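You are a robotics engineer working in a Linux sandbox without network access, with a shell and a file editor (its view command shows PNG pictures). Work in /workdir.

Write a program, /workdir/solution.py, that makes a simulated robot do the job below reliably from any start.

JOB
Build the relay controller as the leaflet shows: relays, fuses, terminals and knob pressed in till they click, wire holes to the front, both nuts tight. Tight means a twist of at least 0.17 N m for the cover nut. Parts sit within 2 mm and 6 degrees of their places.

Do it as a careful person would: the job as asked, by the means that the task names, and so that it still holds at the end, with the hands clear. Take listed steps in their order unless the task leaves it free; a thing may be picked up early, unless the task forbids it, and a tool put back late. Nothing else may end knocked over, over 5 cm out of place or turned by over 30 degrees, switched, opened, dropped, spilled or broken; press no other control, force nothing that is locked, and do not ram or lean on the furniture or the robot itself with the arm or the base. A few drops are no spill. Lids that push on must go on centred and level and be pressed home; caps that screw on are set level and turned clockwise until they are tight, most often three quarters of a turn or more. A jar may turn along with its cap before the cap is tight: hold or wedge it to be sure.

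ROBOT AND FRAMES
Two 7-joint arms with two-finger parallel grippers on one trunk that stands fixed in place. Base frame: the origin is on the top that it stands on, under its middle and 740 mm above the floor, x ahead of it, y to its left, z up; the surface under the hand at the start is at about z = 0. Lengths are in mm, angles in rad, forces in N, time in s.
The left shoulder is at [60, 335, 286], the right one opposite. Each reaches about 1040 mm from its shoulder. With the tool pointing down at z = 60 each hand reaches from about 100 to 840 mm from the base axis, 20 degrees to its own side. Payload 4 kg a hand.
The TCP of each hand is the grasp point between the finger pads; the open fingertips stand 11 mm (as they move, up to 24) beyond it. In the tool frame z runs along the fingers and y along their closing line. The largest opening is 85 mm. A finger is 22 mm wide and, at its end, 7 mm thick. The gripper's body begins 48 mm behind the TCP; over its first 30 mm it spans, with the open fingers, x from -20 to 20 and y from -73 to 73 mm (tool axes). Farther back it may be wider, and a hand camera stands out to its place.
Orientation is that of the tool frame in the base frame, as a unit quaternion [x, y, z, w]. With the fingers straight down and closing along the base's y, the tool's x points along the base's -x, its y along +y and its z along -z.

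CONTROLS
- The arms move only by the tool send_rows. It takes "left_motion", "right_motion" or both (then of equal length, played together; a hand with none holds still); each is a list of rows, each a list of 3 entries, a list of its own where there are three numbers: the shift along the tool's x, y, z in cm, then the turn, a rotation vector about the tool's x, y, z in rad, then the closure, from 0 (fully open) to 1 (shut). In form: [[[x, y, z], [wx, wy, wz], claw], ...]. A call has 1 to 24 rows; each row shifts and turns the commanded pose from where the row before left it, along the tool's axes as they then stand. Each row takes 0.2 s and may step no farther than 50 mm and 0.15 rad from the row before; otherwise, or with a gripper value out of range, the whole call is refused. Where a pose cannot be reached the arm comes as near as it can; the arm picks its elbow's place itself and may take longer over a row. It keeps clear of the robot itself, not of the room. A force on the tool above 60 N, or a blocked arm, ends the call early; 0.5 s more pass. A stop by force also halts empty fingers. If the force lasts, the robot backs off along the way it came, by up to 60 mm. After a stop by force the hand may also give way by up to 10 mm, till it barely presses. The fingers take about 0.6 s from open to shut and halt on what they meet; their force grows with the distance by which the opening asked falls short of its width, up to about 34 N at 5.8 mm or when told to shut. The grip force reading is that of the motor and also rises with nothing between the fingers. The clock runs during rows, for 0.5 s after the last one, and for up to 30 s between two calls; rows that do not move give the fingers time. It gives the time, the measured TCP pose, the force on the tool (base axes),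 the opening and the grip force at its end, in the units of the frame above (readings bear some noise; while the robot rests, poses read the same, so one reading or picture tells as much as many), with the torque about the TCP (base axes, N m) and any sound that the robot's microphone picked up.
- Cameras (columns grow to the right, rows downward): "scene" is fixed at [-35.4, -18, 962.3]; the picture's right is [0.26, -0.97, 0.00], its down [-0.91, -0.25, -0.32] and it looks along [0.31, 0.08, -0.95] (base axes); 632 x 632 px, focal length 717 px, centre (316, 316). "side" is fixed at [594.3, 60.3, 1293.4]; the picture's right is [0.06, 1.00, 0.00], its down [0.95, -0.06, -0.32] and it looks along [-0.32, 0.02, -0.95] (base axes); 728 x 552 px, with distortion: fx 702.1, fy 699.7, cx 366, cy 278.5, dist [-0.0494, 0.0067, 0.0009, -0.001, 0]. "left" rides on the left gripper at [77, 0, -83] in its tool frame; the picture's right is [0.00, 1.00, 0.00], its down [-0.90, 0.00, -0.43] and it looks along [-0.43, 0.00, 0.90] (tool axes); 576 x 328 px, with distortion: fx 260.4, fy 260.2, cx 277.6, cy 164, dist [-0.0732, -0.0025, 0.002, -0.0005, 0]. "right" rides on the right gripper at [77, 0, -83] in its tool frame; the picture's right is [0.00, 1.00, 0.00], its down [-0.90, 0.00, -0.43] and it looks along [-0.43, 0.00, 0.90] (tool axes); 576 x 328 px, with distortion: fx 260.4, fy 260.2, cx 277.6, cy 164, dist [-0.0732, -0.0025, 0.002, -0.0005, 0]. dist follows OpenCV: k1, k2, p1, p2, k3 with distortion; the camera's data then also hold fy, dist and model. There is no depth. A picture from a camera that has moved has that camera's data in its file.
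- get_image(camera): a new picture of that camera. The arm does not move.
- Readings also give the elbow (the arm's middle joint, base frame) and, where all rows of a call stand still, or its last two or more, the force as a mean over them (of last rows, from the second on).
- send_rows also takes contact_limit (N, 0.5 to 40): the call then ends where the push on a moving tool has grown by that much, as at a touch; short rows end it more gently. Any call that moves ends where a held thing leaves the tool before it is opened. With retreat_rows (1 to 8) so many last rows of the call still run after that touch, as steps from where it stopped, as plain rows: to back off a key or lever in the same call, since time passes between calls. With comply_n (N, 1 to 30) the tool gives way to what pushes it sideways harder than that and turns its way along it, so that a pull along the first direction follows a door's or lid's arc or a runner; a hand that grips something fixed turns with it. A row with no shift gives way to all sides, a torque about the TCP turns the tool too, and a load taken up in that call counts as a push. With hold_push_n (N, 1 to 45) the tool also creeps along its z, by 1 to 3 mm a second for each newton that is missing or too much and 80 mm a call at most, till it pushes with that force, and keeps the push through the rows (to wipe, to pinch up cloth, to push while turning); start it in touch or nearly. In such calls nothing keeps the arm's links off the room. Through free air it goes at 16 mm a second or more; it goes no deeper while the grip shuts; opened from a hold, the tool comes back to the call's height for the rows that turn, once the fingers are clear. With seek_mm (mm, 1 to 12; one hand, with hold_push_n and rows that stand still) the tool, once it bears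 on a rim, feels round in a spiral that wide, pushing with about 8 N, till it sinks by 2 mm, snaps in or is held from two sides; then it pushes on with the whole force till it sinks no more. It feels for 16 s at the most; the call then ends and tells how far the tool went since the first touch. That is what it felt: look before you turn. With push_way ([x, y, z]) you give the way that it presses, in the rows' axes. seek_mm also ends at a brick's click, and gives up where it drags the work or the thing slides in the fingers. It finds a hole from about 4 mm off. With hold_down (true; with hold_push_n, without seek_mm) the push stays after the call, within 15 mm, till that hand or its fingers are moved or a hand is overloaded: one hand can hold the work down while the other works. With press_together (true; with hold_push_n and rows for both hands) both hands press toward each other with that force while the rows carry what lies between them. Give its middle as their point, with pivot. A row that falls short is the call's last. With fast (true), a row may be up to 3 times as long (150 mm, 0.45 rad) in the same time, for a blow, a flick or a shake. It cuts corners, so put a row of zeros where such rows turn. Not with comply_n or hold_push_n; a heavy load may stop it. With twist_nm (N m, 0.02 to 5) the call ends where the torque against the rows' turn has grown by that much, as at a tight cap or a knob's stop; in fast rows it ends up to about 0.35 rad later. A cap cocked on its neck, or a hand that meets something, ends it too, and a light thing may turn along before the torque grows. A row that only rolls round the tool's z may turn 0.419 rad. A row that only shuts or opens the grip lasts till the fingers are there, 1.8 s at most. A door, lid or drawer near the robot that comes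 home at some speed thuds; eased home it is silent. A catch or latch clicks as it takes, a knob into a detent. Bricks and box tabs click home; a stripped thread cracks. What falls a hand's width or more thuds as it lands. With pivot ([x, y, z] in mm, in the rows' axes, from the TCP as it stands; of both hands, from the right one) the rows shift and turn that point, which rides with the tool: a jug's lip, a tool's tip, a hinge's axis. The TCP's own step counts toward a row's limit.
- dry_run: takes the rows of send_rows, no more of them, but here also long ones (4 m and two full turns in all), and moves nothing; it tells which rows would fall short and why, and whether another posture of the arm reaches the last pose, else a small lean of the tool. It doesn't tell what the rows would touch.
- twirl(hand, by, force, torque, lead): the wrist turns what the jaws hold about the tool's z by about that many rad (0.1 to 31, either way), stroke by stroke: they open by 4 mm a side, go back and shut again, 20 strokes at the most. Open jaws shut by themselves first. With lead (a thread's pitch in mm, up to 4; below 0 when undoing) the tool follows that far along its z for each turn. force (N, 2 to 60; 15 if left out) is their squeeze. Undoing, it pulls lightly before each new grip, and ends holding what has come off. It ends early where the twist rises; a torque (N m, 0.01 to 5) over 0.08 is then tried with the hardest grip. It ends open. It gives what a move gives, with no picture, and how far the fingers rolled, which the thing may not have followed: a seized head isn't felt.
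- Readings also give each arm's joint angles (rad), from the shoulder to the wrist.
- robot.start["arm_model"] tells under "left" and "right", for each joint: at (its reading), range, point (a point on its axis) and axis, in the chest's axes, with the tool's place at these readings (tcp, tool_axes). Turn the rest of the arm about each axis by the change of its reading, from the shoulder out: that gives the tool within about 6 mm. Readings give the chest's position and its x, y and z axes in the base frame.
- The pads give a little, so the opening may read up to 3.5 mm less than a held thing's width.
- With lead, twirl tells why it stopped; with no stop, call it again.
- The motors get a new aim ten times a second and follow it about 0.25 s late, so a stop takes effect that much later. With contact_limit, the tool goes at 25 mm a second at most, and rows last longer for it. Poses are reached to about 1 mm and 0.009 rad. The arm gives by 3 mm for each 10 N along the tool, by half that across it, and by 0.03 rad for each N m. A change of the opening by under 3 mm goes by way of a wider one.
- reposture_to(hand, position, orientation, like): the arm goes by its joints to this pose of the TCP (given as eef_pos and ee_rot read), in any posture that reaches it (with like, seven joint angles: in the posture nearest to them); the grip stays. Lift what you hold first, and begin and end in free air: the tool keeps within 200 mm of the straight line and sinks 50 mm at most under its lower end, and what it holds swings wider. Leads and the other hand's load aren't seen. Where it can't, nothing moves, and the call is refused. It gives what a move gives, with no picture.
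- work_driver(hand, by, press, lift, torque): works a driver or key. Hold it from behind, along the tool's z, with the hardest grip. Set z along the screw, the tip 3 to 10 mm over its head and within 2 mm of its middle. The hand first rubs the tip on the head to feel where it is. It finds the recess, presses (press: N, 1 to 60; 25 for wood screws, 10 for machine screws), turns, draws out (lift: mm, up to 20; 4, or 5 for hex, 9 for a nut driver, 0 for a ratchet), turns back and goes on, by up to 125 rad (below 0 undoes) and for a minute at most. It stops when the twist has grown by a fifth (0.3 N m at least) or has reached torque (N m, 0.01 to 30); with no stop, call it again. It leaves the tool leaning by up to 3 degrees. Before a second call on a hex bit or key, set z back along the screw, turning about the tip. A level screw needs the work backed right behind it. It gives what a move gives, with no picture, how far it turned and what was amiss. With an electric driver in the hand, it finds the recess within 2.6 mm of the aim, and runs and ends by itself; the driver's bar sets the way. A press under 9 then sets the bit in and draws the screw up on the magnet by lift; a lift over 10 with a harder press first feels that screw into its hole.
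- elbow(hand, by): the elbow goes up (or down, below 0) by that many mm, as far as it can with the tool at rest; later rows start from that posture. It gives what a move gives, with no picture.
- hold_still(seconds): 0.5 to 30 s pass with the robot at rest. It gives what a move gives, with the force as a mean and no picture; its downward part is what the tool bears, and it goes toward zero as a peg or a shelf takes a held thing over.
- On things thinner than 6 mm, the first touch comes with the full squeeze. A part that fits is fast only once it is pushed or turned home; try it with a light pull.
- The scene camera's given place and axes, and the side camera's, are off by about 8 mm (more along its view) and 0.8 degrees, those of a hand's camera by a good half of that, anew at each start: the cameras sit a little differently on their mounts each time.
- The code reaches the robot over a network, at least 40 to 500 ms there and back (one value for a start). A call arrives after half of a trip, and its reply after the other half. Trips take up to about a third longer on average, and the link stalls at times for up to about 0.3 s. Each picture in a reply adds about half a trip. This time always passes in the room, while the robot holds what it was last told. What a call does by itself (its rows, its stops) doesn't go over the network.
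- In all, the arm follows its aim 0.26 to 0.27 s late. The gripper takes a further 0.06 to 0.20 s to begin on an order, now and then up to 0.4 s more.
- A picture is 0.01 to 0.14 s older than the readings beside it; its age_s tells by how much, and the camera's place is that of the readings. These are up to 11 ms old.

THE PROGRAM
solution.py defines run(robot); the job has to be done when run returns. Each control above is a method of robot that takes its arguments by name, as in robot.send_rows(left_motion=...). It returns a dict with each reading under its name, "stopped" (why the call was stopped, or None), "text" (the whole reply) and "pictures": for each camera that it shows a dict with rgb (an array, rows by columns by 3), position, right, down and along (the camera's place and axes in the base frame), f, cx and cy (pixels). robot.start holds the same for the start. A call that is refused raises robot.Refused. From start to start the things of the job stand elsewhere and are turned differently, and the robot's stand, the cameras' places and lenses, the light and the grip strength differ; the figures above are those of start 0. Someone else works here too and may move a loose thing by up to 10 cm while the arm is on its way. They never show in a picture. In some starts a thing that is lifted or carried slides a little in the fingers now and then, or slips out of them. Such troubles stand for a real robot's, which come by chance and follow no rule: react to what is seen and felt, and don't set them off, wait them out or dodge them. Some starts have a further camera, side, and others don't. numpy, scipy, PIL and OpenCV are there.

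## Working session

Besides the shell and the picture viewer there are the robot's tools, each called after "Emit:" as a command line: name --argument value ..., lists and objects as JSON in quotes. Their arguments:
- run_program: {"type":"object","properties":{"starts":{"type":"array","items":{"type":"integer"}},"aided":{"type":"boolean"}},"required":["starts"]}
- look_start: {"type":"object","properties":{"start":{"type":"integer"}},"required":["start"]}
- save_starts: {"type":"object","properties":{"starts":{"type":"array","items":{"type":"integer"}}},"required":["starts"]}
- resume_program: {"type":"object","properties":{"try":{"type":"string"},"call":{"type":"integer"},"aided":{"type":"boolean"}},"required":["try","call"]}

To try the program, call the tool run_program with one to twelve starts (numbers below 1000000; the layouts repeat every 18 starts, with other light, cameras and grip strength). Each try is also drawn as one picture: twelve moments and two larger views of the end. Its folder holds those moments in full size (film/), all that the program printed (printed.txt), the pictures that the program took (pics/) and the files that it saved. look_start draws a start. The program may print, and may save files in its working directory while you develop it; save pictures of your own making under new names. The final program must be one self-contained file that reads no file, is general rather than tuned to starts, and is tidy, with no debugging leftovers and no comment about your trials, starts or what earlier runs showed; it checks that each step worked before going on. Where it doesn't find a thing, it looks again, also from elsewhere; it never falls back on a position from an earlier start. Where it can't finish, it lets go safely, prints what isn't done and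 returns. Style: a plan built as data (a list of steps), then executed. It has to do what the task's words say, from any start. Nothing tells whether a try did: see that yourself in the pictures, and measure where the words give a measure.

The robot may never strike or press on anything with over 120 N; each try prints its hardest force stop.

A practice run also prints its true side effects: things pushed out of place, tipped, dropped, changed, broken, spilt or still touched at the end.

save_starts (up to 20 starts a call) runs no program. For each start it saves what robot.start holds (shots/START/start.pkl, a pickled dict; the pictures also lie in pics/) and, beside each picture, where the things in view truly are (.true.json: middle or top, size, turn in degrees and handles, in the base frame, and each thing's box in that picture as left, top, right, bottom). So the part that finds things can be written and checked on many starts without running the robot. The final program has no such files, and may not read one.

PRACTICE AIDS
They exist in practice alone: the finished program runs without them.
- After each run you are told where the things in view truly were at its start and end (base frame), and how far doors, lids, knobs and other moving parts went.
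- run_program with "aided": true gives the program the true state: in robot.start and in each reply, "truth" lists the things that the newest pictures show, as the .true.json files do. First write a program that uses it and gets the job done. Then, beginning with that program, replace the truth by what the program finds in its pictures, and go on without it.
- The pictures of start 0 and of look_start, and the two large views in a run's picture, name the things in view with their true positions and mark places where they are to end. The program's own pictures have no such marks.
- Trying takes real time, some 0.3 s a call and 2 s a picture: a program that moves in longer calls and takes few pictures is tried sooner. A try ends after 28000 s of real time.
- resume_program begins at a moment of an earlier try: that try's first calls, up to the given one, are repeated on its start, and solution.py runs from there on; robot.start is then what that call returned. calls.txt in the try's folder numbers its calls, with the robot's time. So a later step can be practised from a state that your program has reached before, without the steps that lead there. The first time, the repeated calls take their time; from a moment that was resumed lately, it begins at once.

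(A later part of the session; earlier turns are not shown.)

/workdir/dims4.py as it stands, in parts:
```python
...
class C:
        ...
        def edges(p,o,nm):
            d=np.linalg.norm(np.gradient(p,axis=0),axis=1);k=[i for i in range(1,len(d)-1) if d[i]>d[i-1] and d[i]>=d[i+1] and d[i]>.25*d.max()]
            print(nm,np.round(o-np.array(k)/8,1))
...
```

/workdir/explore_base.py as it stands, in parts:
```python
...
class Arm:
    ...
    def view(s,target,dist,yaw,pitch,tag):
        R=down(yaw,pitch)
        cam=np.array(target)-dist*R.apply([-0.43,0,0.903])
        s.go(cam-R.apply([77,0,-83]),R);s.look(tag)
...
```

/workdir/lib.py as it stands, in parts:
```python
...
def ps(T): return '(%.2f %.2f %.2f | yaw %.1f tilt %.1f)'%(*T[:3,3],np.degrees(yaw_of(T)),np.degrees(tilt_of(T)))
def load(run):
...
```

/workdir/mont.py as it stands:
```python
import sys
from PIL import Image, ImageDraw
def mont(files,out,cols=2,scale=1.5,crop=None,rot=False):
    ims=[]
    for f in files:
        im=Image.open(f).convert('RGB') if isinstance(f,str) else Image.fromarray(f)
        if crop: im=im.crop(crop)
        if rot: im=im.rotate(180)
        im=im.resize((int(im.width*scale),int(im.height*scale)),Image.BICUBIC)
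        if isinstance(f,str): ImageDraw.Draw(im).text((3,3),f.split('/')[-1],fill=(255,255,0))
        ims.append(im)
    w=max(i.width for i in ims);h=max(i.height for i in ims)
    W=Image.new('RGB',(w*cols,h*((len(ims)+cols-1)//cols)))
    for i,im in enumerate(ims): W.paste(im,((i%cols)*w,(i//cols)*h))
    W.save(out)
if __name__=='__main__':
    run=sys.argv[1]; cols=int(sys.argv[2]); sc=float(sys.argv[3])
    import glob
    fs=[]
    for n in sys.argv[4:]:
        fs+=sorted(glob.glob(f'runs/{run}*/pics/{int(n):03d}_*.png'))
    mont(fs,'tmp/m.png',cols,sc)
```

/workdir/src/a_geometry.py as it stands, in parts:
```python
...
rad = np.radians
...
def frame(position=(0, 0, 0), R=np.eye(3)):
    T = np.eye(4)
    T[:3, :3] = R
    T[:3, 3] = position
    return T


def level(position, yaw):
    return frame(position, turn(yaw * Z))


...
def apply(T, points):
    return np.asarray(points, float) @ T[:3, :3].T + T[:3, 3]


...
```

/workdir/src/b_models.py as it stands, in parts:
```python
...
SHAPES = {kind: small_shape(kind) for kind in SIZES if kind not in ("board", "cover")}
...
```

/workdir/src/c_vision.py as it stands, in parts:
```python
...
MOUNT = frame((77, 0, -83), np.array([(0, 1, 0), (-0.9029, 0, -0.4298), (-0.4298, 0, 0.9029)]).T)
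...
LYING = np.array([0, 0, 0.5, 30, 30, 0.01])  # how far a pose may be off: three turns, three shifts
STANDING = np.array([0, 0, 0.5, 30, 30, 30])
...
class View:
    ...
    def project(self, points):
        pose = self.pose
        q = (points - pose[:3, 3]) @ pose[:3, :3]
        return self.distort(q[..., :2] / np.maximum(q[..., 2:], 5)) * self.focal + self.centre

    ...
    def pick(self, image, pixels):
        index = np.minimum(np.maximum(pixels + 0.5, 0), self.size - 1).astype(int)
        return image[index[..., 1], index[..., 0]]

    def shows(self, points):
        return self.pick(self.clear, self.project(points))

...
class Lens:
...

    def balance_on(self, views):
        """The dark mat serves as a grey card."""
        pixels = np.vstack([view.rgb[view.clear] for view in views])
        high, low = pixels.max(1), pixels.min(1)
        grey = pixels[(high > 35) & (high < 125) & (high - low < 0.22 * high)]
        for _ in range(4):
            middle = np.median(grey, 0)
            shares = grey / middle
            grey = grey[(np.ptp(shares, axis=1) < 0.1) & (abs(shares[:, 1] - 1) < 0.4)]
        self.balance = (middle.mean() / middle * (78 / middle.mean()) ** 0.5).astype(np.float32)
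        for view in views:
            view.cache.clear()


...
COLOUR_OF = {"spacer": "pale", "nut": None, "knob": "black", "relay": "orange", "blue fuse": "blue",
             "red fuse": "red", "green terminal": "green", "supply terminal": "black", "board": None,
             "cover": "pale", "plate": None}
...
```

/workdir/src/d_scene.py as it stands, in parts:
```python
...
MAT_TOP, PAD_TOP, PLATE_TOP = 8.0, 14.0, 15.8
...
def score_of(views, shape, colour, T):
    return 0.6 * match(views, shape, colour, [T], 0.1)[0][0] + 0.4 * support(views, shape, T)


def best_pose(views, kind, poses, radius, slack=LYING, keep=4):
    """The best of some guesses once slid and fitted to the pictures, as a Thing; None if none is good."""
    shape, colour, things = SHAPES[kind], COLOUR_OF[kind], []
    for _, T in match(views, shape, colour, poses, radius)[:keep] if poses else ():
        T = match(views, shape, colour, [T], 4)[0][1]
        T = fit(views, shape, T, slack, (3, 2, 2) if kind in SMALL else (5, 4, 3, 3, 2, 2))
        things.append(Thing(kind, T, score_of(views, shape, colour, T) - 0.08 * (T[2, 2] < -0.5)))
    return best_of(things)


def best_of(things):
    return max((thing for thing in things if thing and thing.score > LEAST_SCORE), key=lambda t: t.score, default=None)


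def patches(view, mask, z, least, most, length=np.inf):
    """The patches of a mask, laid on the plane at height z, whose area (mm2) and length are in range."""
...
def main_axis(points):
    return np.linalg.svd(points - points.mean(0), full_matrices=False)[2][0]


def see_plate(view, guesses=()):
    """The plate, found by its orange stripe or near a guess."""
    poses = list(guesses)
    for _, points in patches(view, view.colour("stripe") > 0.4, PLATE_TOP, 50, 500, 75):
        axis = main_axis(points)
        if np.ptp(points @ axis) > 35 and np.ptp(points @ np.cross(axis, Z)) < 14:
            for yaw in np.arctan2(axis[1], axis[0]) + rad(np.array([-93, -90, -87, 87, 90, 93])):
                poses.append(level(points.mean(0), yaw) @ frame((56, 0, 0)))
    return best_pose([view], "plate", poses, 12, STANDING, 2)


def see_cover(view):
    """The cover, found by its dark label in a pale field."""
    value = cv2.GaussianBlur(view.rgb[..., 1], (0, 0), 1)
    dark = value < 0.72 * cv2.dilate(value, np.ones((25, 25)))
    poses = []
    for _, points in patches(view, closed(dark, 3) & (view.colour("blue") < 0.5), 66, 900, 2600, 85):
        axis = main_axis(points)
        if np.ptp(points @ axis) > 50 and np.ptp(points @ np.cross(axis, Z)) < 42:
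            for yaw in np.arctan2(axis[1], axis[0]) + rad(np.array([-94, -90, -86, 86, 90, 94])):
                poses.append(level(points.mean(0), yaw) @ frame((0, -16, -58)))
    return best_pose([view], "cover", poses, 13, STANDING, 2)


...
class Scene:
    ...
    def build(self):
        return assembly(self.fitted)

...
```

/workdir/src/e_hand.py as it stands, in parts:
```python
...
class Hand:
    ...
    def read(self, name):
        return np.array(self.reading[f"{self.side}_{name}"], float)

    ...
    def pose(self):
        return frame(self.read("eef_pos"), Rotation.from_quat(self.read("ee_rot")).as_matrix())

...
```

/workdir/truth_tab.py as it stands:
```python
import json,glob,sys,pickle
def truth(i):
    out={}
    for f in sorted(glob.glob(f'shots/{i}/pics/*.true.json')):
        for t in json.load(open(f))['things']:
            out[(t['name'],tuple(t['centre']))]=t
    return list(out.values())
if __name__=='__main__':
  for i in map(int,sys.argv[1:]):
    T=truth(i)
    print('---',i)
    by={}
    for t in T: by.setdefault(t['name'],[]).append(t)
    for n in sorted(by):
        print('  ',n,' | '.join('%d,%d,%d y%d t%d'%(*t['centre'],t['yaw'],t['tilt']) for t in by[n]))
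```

```bash
cd /workdir; cat > t.py <<'E'
from lib import *
for run in ('014_start38','014_start43','014_start44'):
    V=load(run);print(run,V.n)
    for i in range(V.n): V[i].lens.mount=MOUNT
    for i in range(8):
        p=see_plate(V[i]);print(' over',i,V[i].side,p and ('%.2f'%p.score,ps(p.pose)))
    for i in range(8,V.n):
        p=see_plate(V[i],[V[i].p['plate']]);print(' cal',i,V[i].side,ps(V[i].p['plate']),p and ('%.2f'%p.score,ps(p.pose)))
    mont([V[i].rgb.astype(np.uint8) for i in range(4,16)],'tmp/m%s.png'%run[-2:],3,1)
E
python3 t.py
```

```text
014_start38 20
 over 0 left None
 over 1 left ('0.79', '(330.19 -30.02 20.87 | yaw 0.1 tilt 0.0)')
 over 2 left ('0.82', '(329.80 -30.09 16.42 | yaw 0.2 tilt 0.0)')
 over 3 left None
 over 4 right None
 over 5 right ('0.80', '(329.53 -25.50 22.59 | yaw -0.2 tilt 0.0)')
 over 6 right ('0.79', '(328.84 -26.08 21.09 | yaw -0.1 tilt 0.0)')
 over 7 right ('0.76', '(329.79 -26.00 21.56 | yaw -0.0 tilt 0.0)')
 cal 8 right (329.76 -30.07 16.46 | yaw 0.2 tilt 0.0) ('0.75', '(328.08 -26.84 21.20 | yaw -0.2 tilt 0.0)')
 cal 9 right (329.76 -30.07 16.46 | yaw 0.2 tilt 0.0) ('0.60', '(333.13 -26.42 18.67 | yaw -0.4 tilt 0.0)')
 cal 10 right (329.76 -30.07 16.46 | yaw 0.2 tilt 0.0) ('0.77', '(333.72 -33.49 19.38 | yaw -0.4 tilt 0.0)')
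 cal 11 right (329.76 -30.07 16.46 | yaw 0.2 tilt 0.0) ('0.76', '(552.06 -163.15 35.41 | yaw -1.7 tilt 0.0)')
 cal 12 right (329.76 -30.07 16.46 | yaw 0.2 tilt 0.0) ('0.69', '(329.17 -24.21 19.21 | yaw -0.5 tilt 0.0)')
 cal 13 right (329.76 -30.07 16.46 | yaw 0.2 tilt 0.0) ('0.74', '(326.28 -28.65 20.57 | yaw -0.1 tilt 0.0)')
 cal 14 left (370.54 -47.06 15.80 | yaw 48.4 tilt 0.0) ('0.79', '(331.07 -29.31 18.68 | yaw 0.1 tilt 0.0)')
 cal 15 left (370.54 -47.06 15.80 | yaw 48.4 tilt 0.0) ('0.74', '(329.82 -29.52 17.89 | yaw 0.1 tilt 0.0)')
 cal 16 left (370.54 -47.06 15.80 | yaw 48.4 tilt 0.0) ('0.69', '(329.47 -30.05 18.18 | yaw 0.3 tilt 0.0)')
 cal 17 left (370.54 -47.06 15.80 | yaw 48.4 tilt 0.0) ('0.75', '(328.88 -29.35 17.45 | yaw -0.1 tilt 0.0)')
 cal 18 left (370.54 -47.06 15.80 | yaw 48.4 tilt 0.0) ('0.76', '(330.48 -30.14 18.90 | yaw 0.2 tilt 0.0)')
 cal 19 left (370.54 -47.06 15.80 | yaw 48.4 tilt 0.0) ('0.77', '(331.57 -30.45 18.56 | yaw 0.1 tilt 0.0)')
014_start43 20
 over 0 left ('0.76', '(337.42 159.60 19.00 | yaw 0.8 tilt 0.0)')
 over 1 left ('0.74', '(333.92 159.69 19.35 | yaw 0.9 tilt 0.0)')
 over 2 left ('0.76', '(333.02 162.28 20.31 | yaw 0.9 tilt 0.0)')
 over 3 left ('0.80', '(335.88 160.56 20.09 | yaw 1.0 tilt 0.0)')
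 over 4 right None
 over 5 right None
 over 6 right ('0.79', '(330.34 167.87 8.18 | yaw 0.0 tilt 0.0)')
 over 7 right None
 cal 8 right (335.88 160.56 20.15 | yaw 1.0 tilt 0.0) ('0.74', '(331.90 167.95 9.22 | yaw 0.2 tilt 0.0)')
 cal 9 right (335.88 160.56 20.15 | yaw 1.0 tilt 0.0) None
 cal 10 right (335.88 160.56 20.15 | yaw 1.0 tilt 0.0) None
 cal 11 right (335.88 160.56 20.15 | yaw 1.0 tilt 0.0) None
 cal 12 right (335.88 160.56 20.15 | yaw 1.0 tilt 0.0) ('0.46', '(243.30 -121.39 -1.88 | yaw -179.8 tilt 0.0)')
 cal 13 right (335.88 160.56 20.15 | yaw 1.0 tilt 0.0) ('0.77', '(332.52 169.80 8.06 | yaw 0.1 tilt 0.0)')
 cal 14 left (330.32 169.73 15.80 | yaw -2.2 tilt 0.0) ('0.76', '(327.81 161.89 21.44 | yaw 1.0 tilt 0.0)')
 cal 15 left (330.32 169.73 15.80 | yaw -2.2 tilt 0.0) ('0.72', '(338.26 164.24 17.00 | yaw 0.7 tilt 0.0)')
 cal 16 left (330.32 169.73 15.80 | yaw -2.2 tilt 0.0) ('0.66', '(335.55 177.77 17.94 | yaw 1.0 tilt 0.0)')
 cal 17 left (330.32 169.73 15.80 | yaw -2.2 tilt 0.0) ('0.80', '(338.61 169.91 20.76 | yaw 1.0 tilt 0.0)')
 cal 18 left (330.32 169.73 15.80 | yaw -2.2 tilt 0.0) ('0.67', '(331.07 160.31 17.74 | yaw 0.8 tilt 0.0)')
 cal 19 left (330.32 169.73 15.80 | yaw -2.2 tilt 0.0) ('0.77', '(323.01 165.17 21.28 | yaw 1.0 tilt 0.0)')
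014_start44 20
 over 0 left None
 over 1 left ('0.80', '(333.99 -32.67 12.79 | yaw -0.3 tilt 0.0)')
 over 2 left ('0.83', '(334.30 -33.60 12.88 | yaw -0.1 tilt 0.0)')
 over 3 left None
 over 4 right None
 over 5 right ('0.81', '(327.64 -33.11 19.77 | yaw 0.4 tilt 0.0)')
 over 6 right ('0.81', '(328.16 -32.39 20.08 | yaw 0.3 tilt 0.0)')
 over 7 right ('0.74', '(326.54 -32.49 18.47 | yaw 0.4 tilt 0.0)')
 cal 8 right (334.29 -33.86 12.92 | yaw -0.1 tilt 0.0) ('0.80', '(331.34 -32.77 20.46 | yaw 0.3 tilt 0.0)')
 cal 9 right (334.29 -33.86 12.92 | yaw -0.1 tilt 0.0) ('0.60', '(327.68 -30.00 20.71 | yaw 0.3 tilt 0.0)')
 cal 10 right (334.29 -33.86 12.92 | yaw -0.1 tilt 0.0) None
 cal 11 right (334.29 -33.86 12.92 | yaw -0.1 tilt 0.0) ('0.78', '(326.73 -29.54 20.40 | yaw 0.4 tilt 0.0)')
 cal 12 right (334.29 -33.86 12.92 | yaw -0.1 tilt 0.0) None
 cal 13 right (334.29 -33.86 12.92 | yaw -0.1 tilt 0.0) ('0.77', '(332.72 -31.37 20.43 | yaw 0.4 tilt 0.0)')
 cal 14 left (330.09 -29.59 15.80 | yaw -0.7 tilt 0.0) ('0.79', '(330.40 -34.47 13.02 | yaw -0.1 tilt 0.0)')
 cal 15 left (330.09 -29.59 15.80 | yaw -0.7 tilt 0.0) ('0.75', '(333.57 -29.21 11.69 | yaw -0.4 tilt 0.0)')
 cal 16 left (330.09 -29.59 15.80 | yaw -0.7 tilt 0.0) ('0.70', '(329.05 -26.47 12.08 | yaw -0.2 tilt 0.0)')
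 cal 17 left (330.09 -29.59 15.80 | yaw -0.7 tilt 0.0) ('0.80', '(333.81 -28.00 12.77 | yaw -0.2 tilt 0.0)')
 cal 18 left (330.09 -29.59 15.80 | yaw -0.7 tilt 0.0) ('0.73', '(332.57 -32.15 12.18 | yaw -0.4 tilt 0.0)')
 cal 19 left (330.09 -29.59 15.80 | yaw -0.7 tilt 0.0) ('0.77', '(327.44 -33.59 13.24 | yaw -0.1 tilt 0.0)')
```

View /workdir/tmp/m43.png

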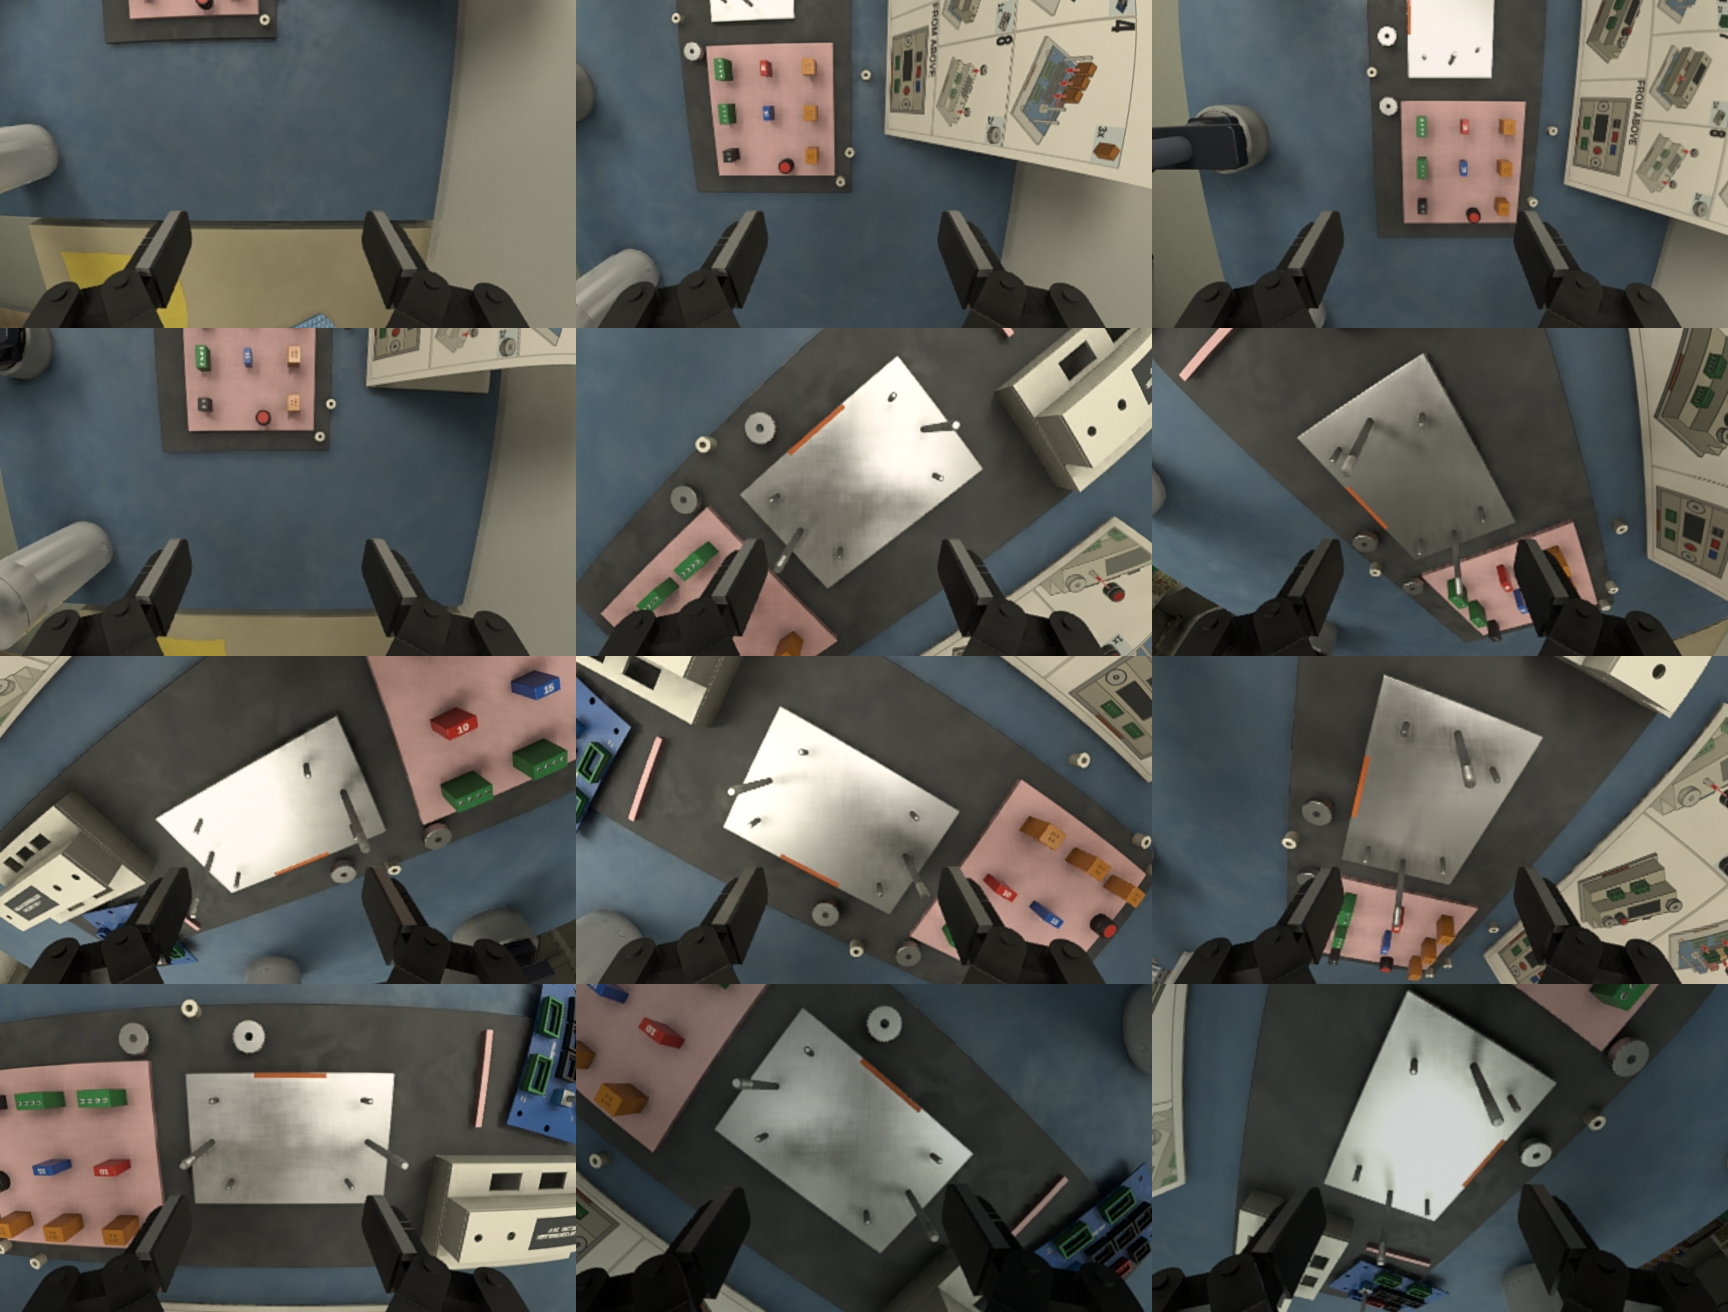

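```bash
cd /workdir; cp -r src tmp/src_015; python3 - <<'E'
def sub(f,a,b,n=1):
    s=open(f).read();assert a in s,(f,a);open(f,'w').write(s.replace(a,b) if n==0 else s.replace(a,b,n))
f='src/d_scene.py'
sub(f,'''def best_pose(views, kind, poses, radius, slack=LYING, keep=4):
    """The best of some guesses once slid and fitted to the pictures, as a Thing; None if none is good."""
    shape, colour, things = SHAPES[kind], COLOUR_OF[kind], []
''','''def best_pose(views, kind, poses, radius, slack=LYING, keep=4, shape=None):
    """The best of some guesses once slid and fitted to the pictures, as a Thing; None if none is good."""
    shape, colour, things = shape or SHAPES[kind], COLOUR_OF[kind], []
''')
sub(f,'''score_of(views, shape, colour, T) - 0.08 * (T[2, 2] < -0.5)))''','''score_of(views, shape, colour, T) - 0.04 * round(1 - T[2, 2])))''')
s=open(f).read();a=s.index('def see_plate');b=s.index('def see_cover')
s=s[:a]+'''def see_plate(view, build):
    """The plate with what is built on it, found by its orange stripe."""
    found = []
    for z in (PLATE_TOP - 8, PLATE_TOP, PLATE_TOP + 8):
        for _, points in patches(view, view.colour("stripe") > 0.4, z, 50, 500, 75):
            axis = main_axis(points)
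            if np.ptp(points @ axis) > 35 and np.ptp(points @ np.cross(axis, Z)) < 14:
                poses = [level(points.mean(0), yaw) @ frame((56, 0, 0))
                         for yaw in np.arctan2(axis[1], axis[0]) + rad(np.array([-92, -90, -88, 88, 90, 92]))]
                poses = [T for T in poses if view.shows(apply(T, build.edges[:, :3] * (1, 1, 0))).mean() > 0.55]
                found.append(best_pose([view], "plate", poses, 9, STANDING, 1, build))
    return best_of(found)


'''+s[b:]
open(f,'w').write(s)
E
cat > t.py <<'E'
from lib import *
from multiprocessing import Pool
def f(run):
    V=load(run);o=run+'\n';t=time.time()
    for i in range(V.n): V[i].lens.mount=MOUNT
    for i in range(V.n):
        p=see_plate(V[i],SHAPES['plate']);o+=' %d:%s'%(i,p and '%.2f(%.0f %.0f %.0f)'%(p.score,*p.pose[:3,3]))
    return o+' %.1fs'%((time.time()-t)/V.n)
for o in Pool(2).map(f,['014_start%d'%i for i in (38,39,41,42,43,44,45,46)]): print(o)
E
python3 t.py
```

```text
014_start38
 0:None 1:0.79(330 -30 21) 2:0.82(330 -30 16) 3:None 4:None 5:0.80(330 -26 23) 6:0.79(329 -26 21) 7:0.76(330 -26 22) 8:0.75(328 -27 21) 9:0.60(333 -26 19) 10:0.77(334 -33 19) 11:0.74(333 -29 21) 12:0.69(329 -24 19) 13:0.75(326 -29 21) 14:0.79(331 -29 19) 15:0.74(330 -30 18) 16:0.69(329 -30 18) 17:0.75(329 -29 17) 18:0.76(330 -30 19) 19:0.77(332 -30 19) 0.4s
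014_start39
 0:None 1:0.79(323 72 13) 2:0.74(322 74 15) 3:0.81(324 73 13) 4:None 5:0.75(334 68 12) 6:0.81(334 70 12) 7:None 8:0.78(334 74 12) 9:0.62(333 65 13) 10:0.76(326 67 13) 11:0.79(332 66 12) 12:0.72(336 70 13) 13:0.77(331 75 12) 14:0.82(328 78 14) 15:0.73(322 69 15) 16:0.72(331 62 15) 17:0.76(324 66 14) 18:0.75(324 76 15) 19:0.78(333 77 14) 0.5s
014_start41
 0:None 1:0.78(333 77 13) 2:0.76(333 77 15) 3:0.85(333 77 14) 4:None 5:0.74(335 69 12) 6:0.81(336 70 18) 7:None 8:0.76(334 75 17) 9:0.64(335 67 17) 10:0.75(327 66 17) 11:0.81(333 65 17) 12:0.72(336 72 17) 13:0.77(331 76 17) 14:0.79(336 72 13) 15:0.72(329 76 17) 16:0.72(324 70 16) 17:0.80(327 75 14) 18:0.76(334 75 17) 19:0.79(336 67 13) 0.4s
014_start42
 0:None 1:0.80(334 -28 10) 2:0.82(334 -27 10) 3:None 4:None 5:0.80(327 -29 15) 6:0.79(328 -29 15) 7:0.73(327 -29 15) 8:0.80(329 -31 16) 9:0.60(328 -29 15) 10:0.76(331 -28 15) 11:0.78(329 -28 15) 12:0.73(328 -30 16) 13:0.80(330 -32 16) 14:0.80(334 -30 10) 15:0.73(330 -25 12) 16:0.70(325 -31 12) 17:0.79(329 -27 10) 18:0.72(334 -26 12) 19:0.77(333 -32 11) 0.4s
014_start43
 0:0.76(337 160 19) 1:0.74(334 160 19) 2:0.76(333 162 20) 3:0.80(336 161 20) 4:None 5:None 6:0.79(330 168 8) 7:None 8:None 9:None 10:None 11:None 12:None 13:0.77(333 170 8) 14:0.76(328 162 21) 15:0.72(338 164 17) 16:0.66(336 178 18) 17:0.80(339 170 21) 18:0.67(331 160 18) 19:0.77(323 165 21) 0.4s
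014_start44
 0:None 1:0.80(334 -33 13) 2:0.83(334 -34 13) 3:None 4:None 5:0.81(328 -33 20) 6:0.81(328 -32 20) 7:0.74(327 -32 18) 8:0.80(331 -33 20) 9:0.61(328 -30 21) 10:0.77(330 -28 21) 11:0.78(327 -30 20) 12:0.72(329 -31 21) 13:0.77(333 -31 20) 14:0.79(330 -34 13) 15:0.75(334 -29 12) 16:0.70(329 -26 12) 17:0.80(334 -28 13) 18:0.73(333 -32 12) 19:0.77(327 -34 13) 0.3s
014_start45
 0:None 1:0.78(333 -30 14) 2:0.83(333 -31 11) 3:None 4:None 5:0.78(331 -32 10) 6:0.79(331 -32 9) 7:0.72(331 -32 9) 8:0.79(332 -30 10) 9:0.63(329 -34 11) 10:0.77(326 -29 10) 11:0.77(329 -32 10) 12:0.75(333 -33 11) 13:0.77(332 -29 10) 14:0.77(332 -32 12) 15:0.72(331 -26 11) 16:0.69(327 -28 12) 17:0.78(331 -27 12) 18:0.75(334 -29 12) 19:0.78(331 -34 12) 0.3s
014_start46
 0:None 1:0.77(329 74 14) 2:0.76(329 73 14) 3:0.81(329 73 14) 4:None 5:0.74(328 73 20) 6:0.80(327 74 17) 7:None 8:0.77(328 70 17) 9:0.47(334 81 22) 10:None 11:0.76(331 72 16) 12:0.72(328 72 15) 13:0.75(328 69 17) 14:0.79(332 73 14) 15:0.73(327 73 15) 16:0.71(327 67 15) 17:0.78(327 71 14) 18:0.75(331 74 16) 19:0.77(334 71 14) 0.5s
```

```bash
cd /workdir; cat > t.py <<'E'
from lib import *
ims=[]
for run in ['014_start%d'%i for i in (38,39,41,42,43,44,45,46)]+['013']:
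    V=load(run)
    for i in (2,6):
        v=V[i];T=V[V.n-1].p['plate'] if run!='014_start38' else level((330,-30,15.8),0)
        j=14 if i==2 else 11;w=V[j]
        def col(pts):
            px=w.project(apply(T,pts));c=np.median(w.pick(w.rgb,px),0);h=cv2.cvtColor((c*w.lens.balance/255).astype(np.float32)[None,None],cv2.COLOR_RGB2HSV)[0,0];return c,h
        print(run,w.side,w.lens.balance,'mat',*col([(x,y,-8) for x in range(-50,50,10) for y in (95,100)]),'stripe',*col([(-56,y,0) for y in range(-25,25,3)]))
E
python3 t.py
```

```text
014_start38 left [1.13 1.09 1.08] mat [60.5 63.5 65. ] [199.39   0.02   0.27] stripe [185. 114.  85.] [16.96  0.56  0.82]
014_start38 right [1.11 1.11 1.17] mat [75.  74.5 72. ] [265.84   0.02   0.33] stripe [209. 207. 199.] [296.64   0.01   0.91]
014_start39 left [1.02 1.   1.06] mat [59.5 59.  56. ] [354.85   0.02   0.24] stripe [155.  86.  52.] [18.27  0.65  0.62]
014_start39 right [1.02 1.02 1.08] mat [78.5 78.  73.5] [19.41  0.01  0.32] stripe [147.  80.  45.] [19.55  0.68  0.59]
014_start41 left [1.   1.01 1.1 ] mat [55.5 55.  50.5] [151.67   0.     0.22] stripe [156.  81.  45.] [18.33  0.68  0.61]
014_start41 right [0.99 1.   1.03] mat [99.  97.5 93. ] [53.85  0.02  0.38] stripe [185. 100.  61.] [18.69  0.66  0.72]
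014_start42 left [1.15 1.04 1.01] mat [50.  55.5 56. ] [61.81  0.02  0.23] stripe [151.  90.  60.] [17.39  0.65  0.68]
014_start42 right [1.1  1.02 1.02] mat [81. 86. 86.] [0.   0.01 0.35] stripe [154.  88.  56.] [17.56  0.66  0.66]
014_start43 left [1.31 1.25 1.34] mat [38.  39.5 37. ] [10.78  0.    0.19] stripe [106.  58.  32.] [18.72  0.69  0.54]
014_start43 right [1.1  0.95 0.88] mat [84. 82. 75.] [25.82  0.28  0.36] stripe [169.  92.  52.] [17.58  0.75  0.73]
014_start44 left [1.22 1.07 1.  ] mat [43.  48.5 51.5] [38.13  0.02  0.21] stripe [132.  77.  53.] [16.51  0.67  0.63]
014_start44 right [1.11 1.13 1.1 ] mat [65.  63.  64.5] [20.85  0.02  0.28] stripe [127.  65.  40.] [18.26  0.69  0.55]
014_start45 left [1.03 1.03 1.08] mat [63.  62.5 60. ] [346.96   0.01   0.26] stripe [185. 105.  66.] [18.67  0.63  0.75]
014_start45 right [1.   1.02 1.08] mat [90.5 88.5 81. ] [67.97  0.03  0.35] stripe [195. 107.  62.] [20.01  0.65  0.76]
014_start46 left [1.09 1.06 1.12] mat [62.  62.5 58.5] [11.97  0.03  0.26] stripe [162.  90.  54.] [17.87  0.66  0.69]
014_start46 right [1.07 0.97 0.92] mat [91.  88.5 82.5] [26.62  0.22  0.38] stripe [171.  93.  56.] [17.46  0.72  0.72]
013 left [1.08 1.08 1.15] mat [48. 47. 44.] [8.33 0.02 0.2 ] stripe [130.  71.  43.] [17.97  0.65  0.55]
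013 right [1.09 1.06 1.09] mat [82.  83.5 80. ] [31.32  0.02  0.35] stripe [152.  81.  47.] [18.07  0.69  0.65]
```

```bash
cd /workdir; cat > ed.py <<'E'
def sub(f,a,b,n=1):
    f='/workdir/src/'+f if '/' not in f else f
    s=open(f).read();assert a in s,(f,a);open(f,'w').write(s.replace(a,b) if n==0 else s.replace(a,b,n))
def cut(f,a,b,new):
    f='/workdir/src/'+f if '/' not in f else f
    s=open(f).read();i=s.index(a);j=s.index(b,i) if b else len(s);open(f,'w').write(s[:i]+new+s[j:])
E
python3 - <<'E'
from ed import *
cut('c_vision.py','    def balance_on','        for view in views:\n            view.cache.clear()','''    def balance_on(self, views, plate):
        """The dark mat around the plate serves as a grey card."""
        ring = apply(plate, [(x, y, -8) for x in range(-90, 91, 5) for y in range(-115, 116, 5) if abs(x) > 70 or abs(y) > 100])
        pixels = np.vstack([view.pick(view.rgb, view.project(ring[view.shows(ring)])) for view in views])
        grey = pixels[(np.ptp(pixels, axis=1) < 0.25 * pixels.max(1)) & (pixels.max(1) < 135)]
        if len(grey) > 50:
            middle = np.median(grey, 0)
            self.balance = ((78 * middle.mean()) ** 0.5 / middle).astype(np.float32)
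''')
E
cat > t.py <<'E'
from lib import *
from multiprocessing import Pool
def f(run):
    V=load(run);o=run+'\n';t=time.time()
    for i in range(20): V[i].lens.mount=MOUNT;V[i].lens.balance=np.ones(3,np.float32)
    P=best_of(see_plate(V[i],SHAPES['plate']) for i in range(8)).pose
    for r in (range(4),range(4,8)):
        V[r[0]].lens.balance_on([V[i] for i in r],P);o+=str(V[r[0]].lens.balance)
    for i in range(8,20):
        p=see_plate(V[i],SHAPES['plate']);o+=' %s'%(p and '%.2f'%p.score)
    return o
for o in Pool(2).map(f,['014_start%d'%i for i in (38,39,41,42,43,44,45,46)]): print(o)
E
python3 t.py
```

```text
014_start38
[1.15 1.11 1.09][1.12 1.12 1.18] 0.75 0.60 0.77 0.74 0.69 0.75 0.79 0.74 0.69 0.75 0.76 0.77
014_start39
[1.02 1.02 1.06][1.02 1.02 1.08] 0.78 0.62 0.76 0.79 0.72 0.77 0.82 0.73 0.72 0.76 0.75 0.78
014_start41
[1.   1.01 1.08][0.98 0.99 1.03] 0.76 0.64 0.75 0.81 0.72 0.77 0.79 0.72 0.72 0.80 0.76 0.79
014_start42
[1.16 1.03 1.  ][1.09 1.02 1.02] 0.80 0.60 0.76 0.78 0.73 0.80 0.80 0.73 0.70 0.79 0.72 0.78
014_start43
[1.36 1.27 1.39][1.06 1.06 1.18] 0.78 0.63 0.75 0.77 0.71 0.77 0.76 0.72 0.66 0.80 0.67 0.77
014_start44
[1.21 1.06 0.98][1.1  1.12 1.1 ] 0.80 0.62 0.77 0.78 0.72 0.77 0.79 0.75 0.71 0.80 0.73 0.77
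014_start45
[1.05 1.07 1.1 ][0.99 1.02 1.09] 0.79 0.63 0.77 0.77 0.75 0.77 0.77 0.72 0.69 0.78 0.75 0.78
014_start46
[1.09 1.06 1.12][0.98 1.01 1.08] 0.77 0.62 0.72 0.76 0.72 0.75 0.79 0.73 0.71 0.78 0.75 0.77
```

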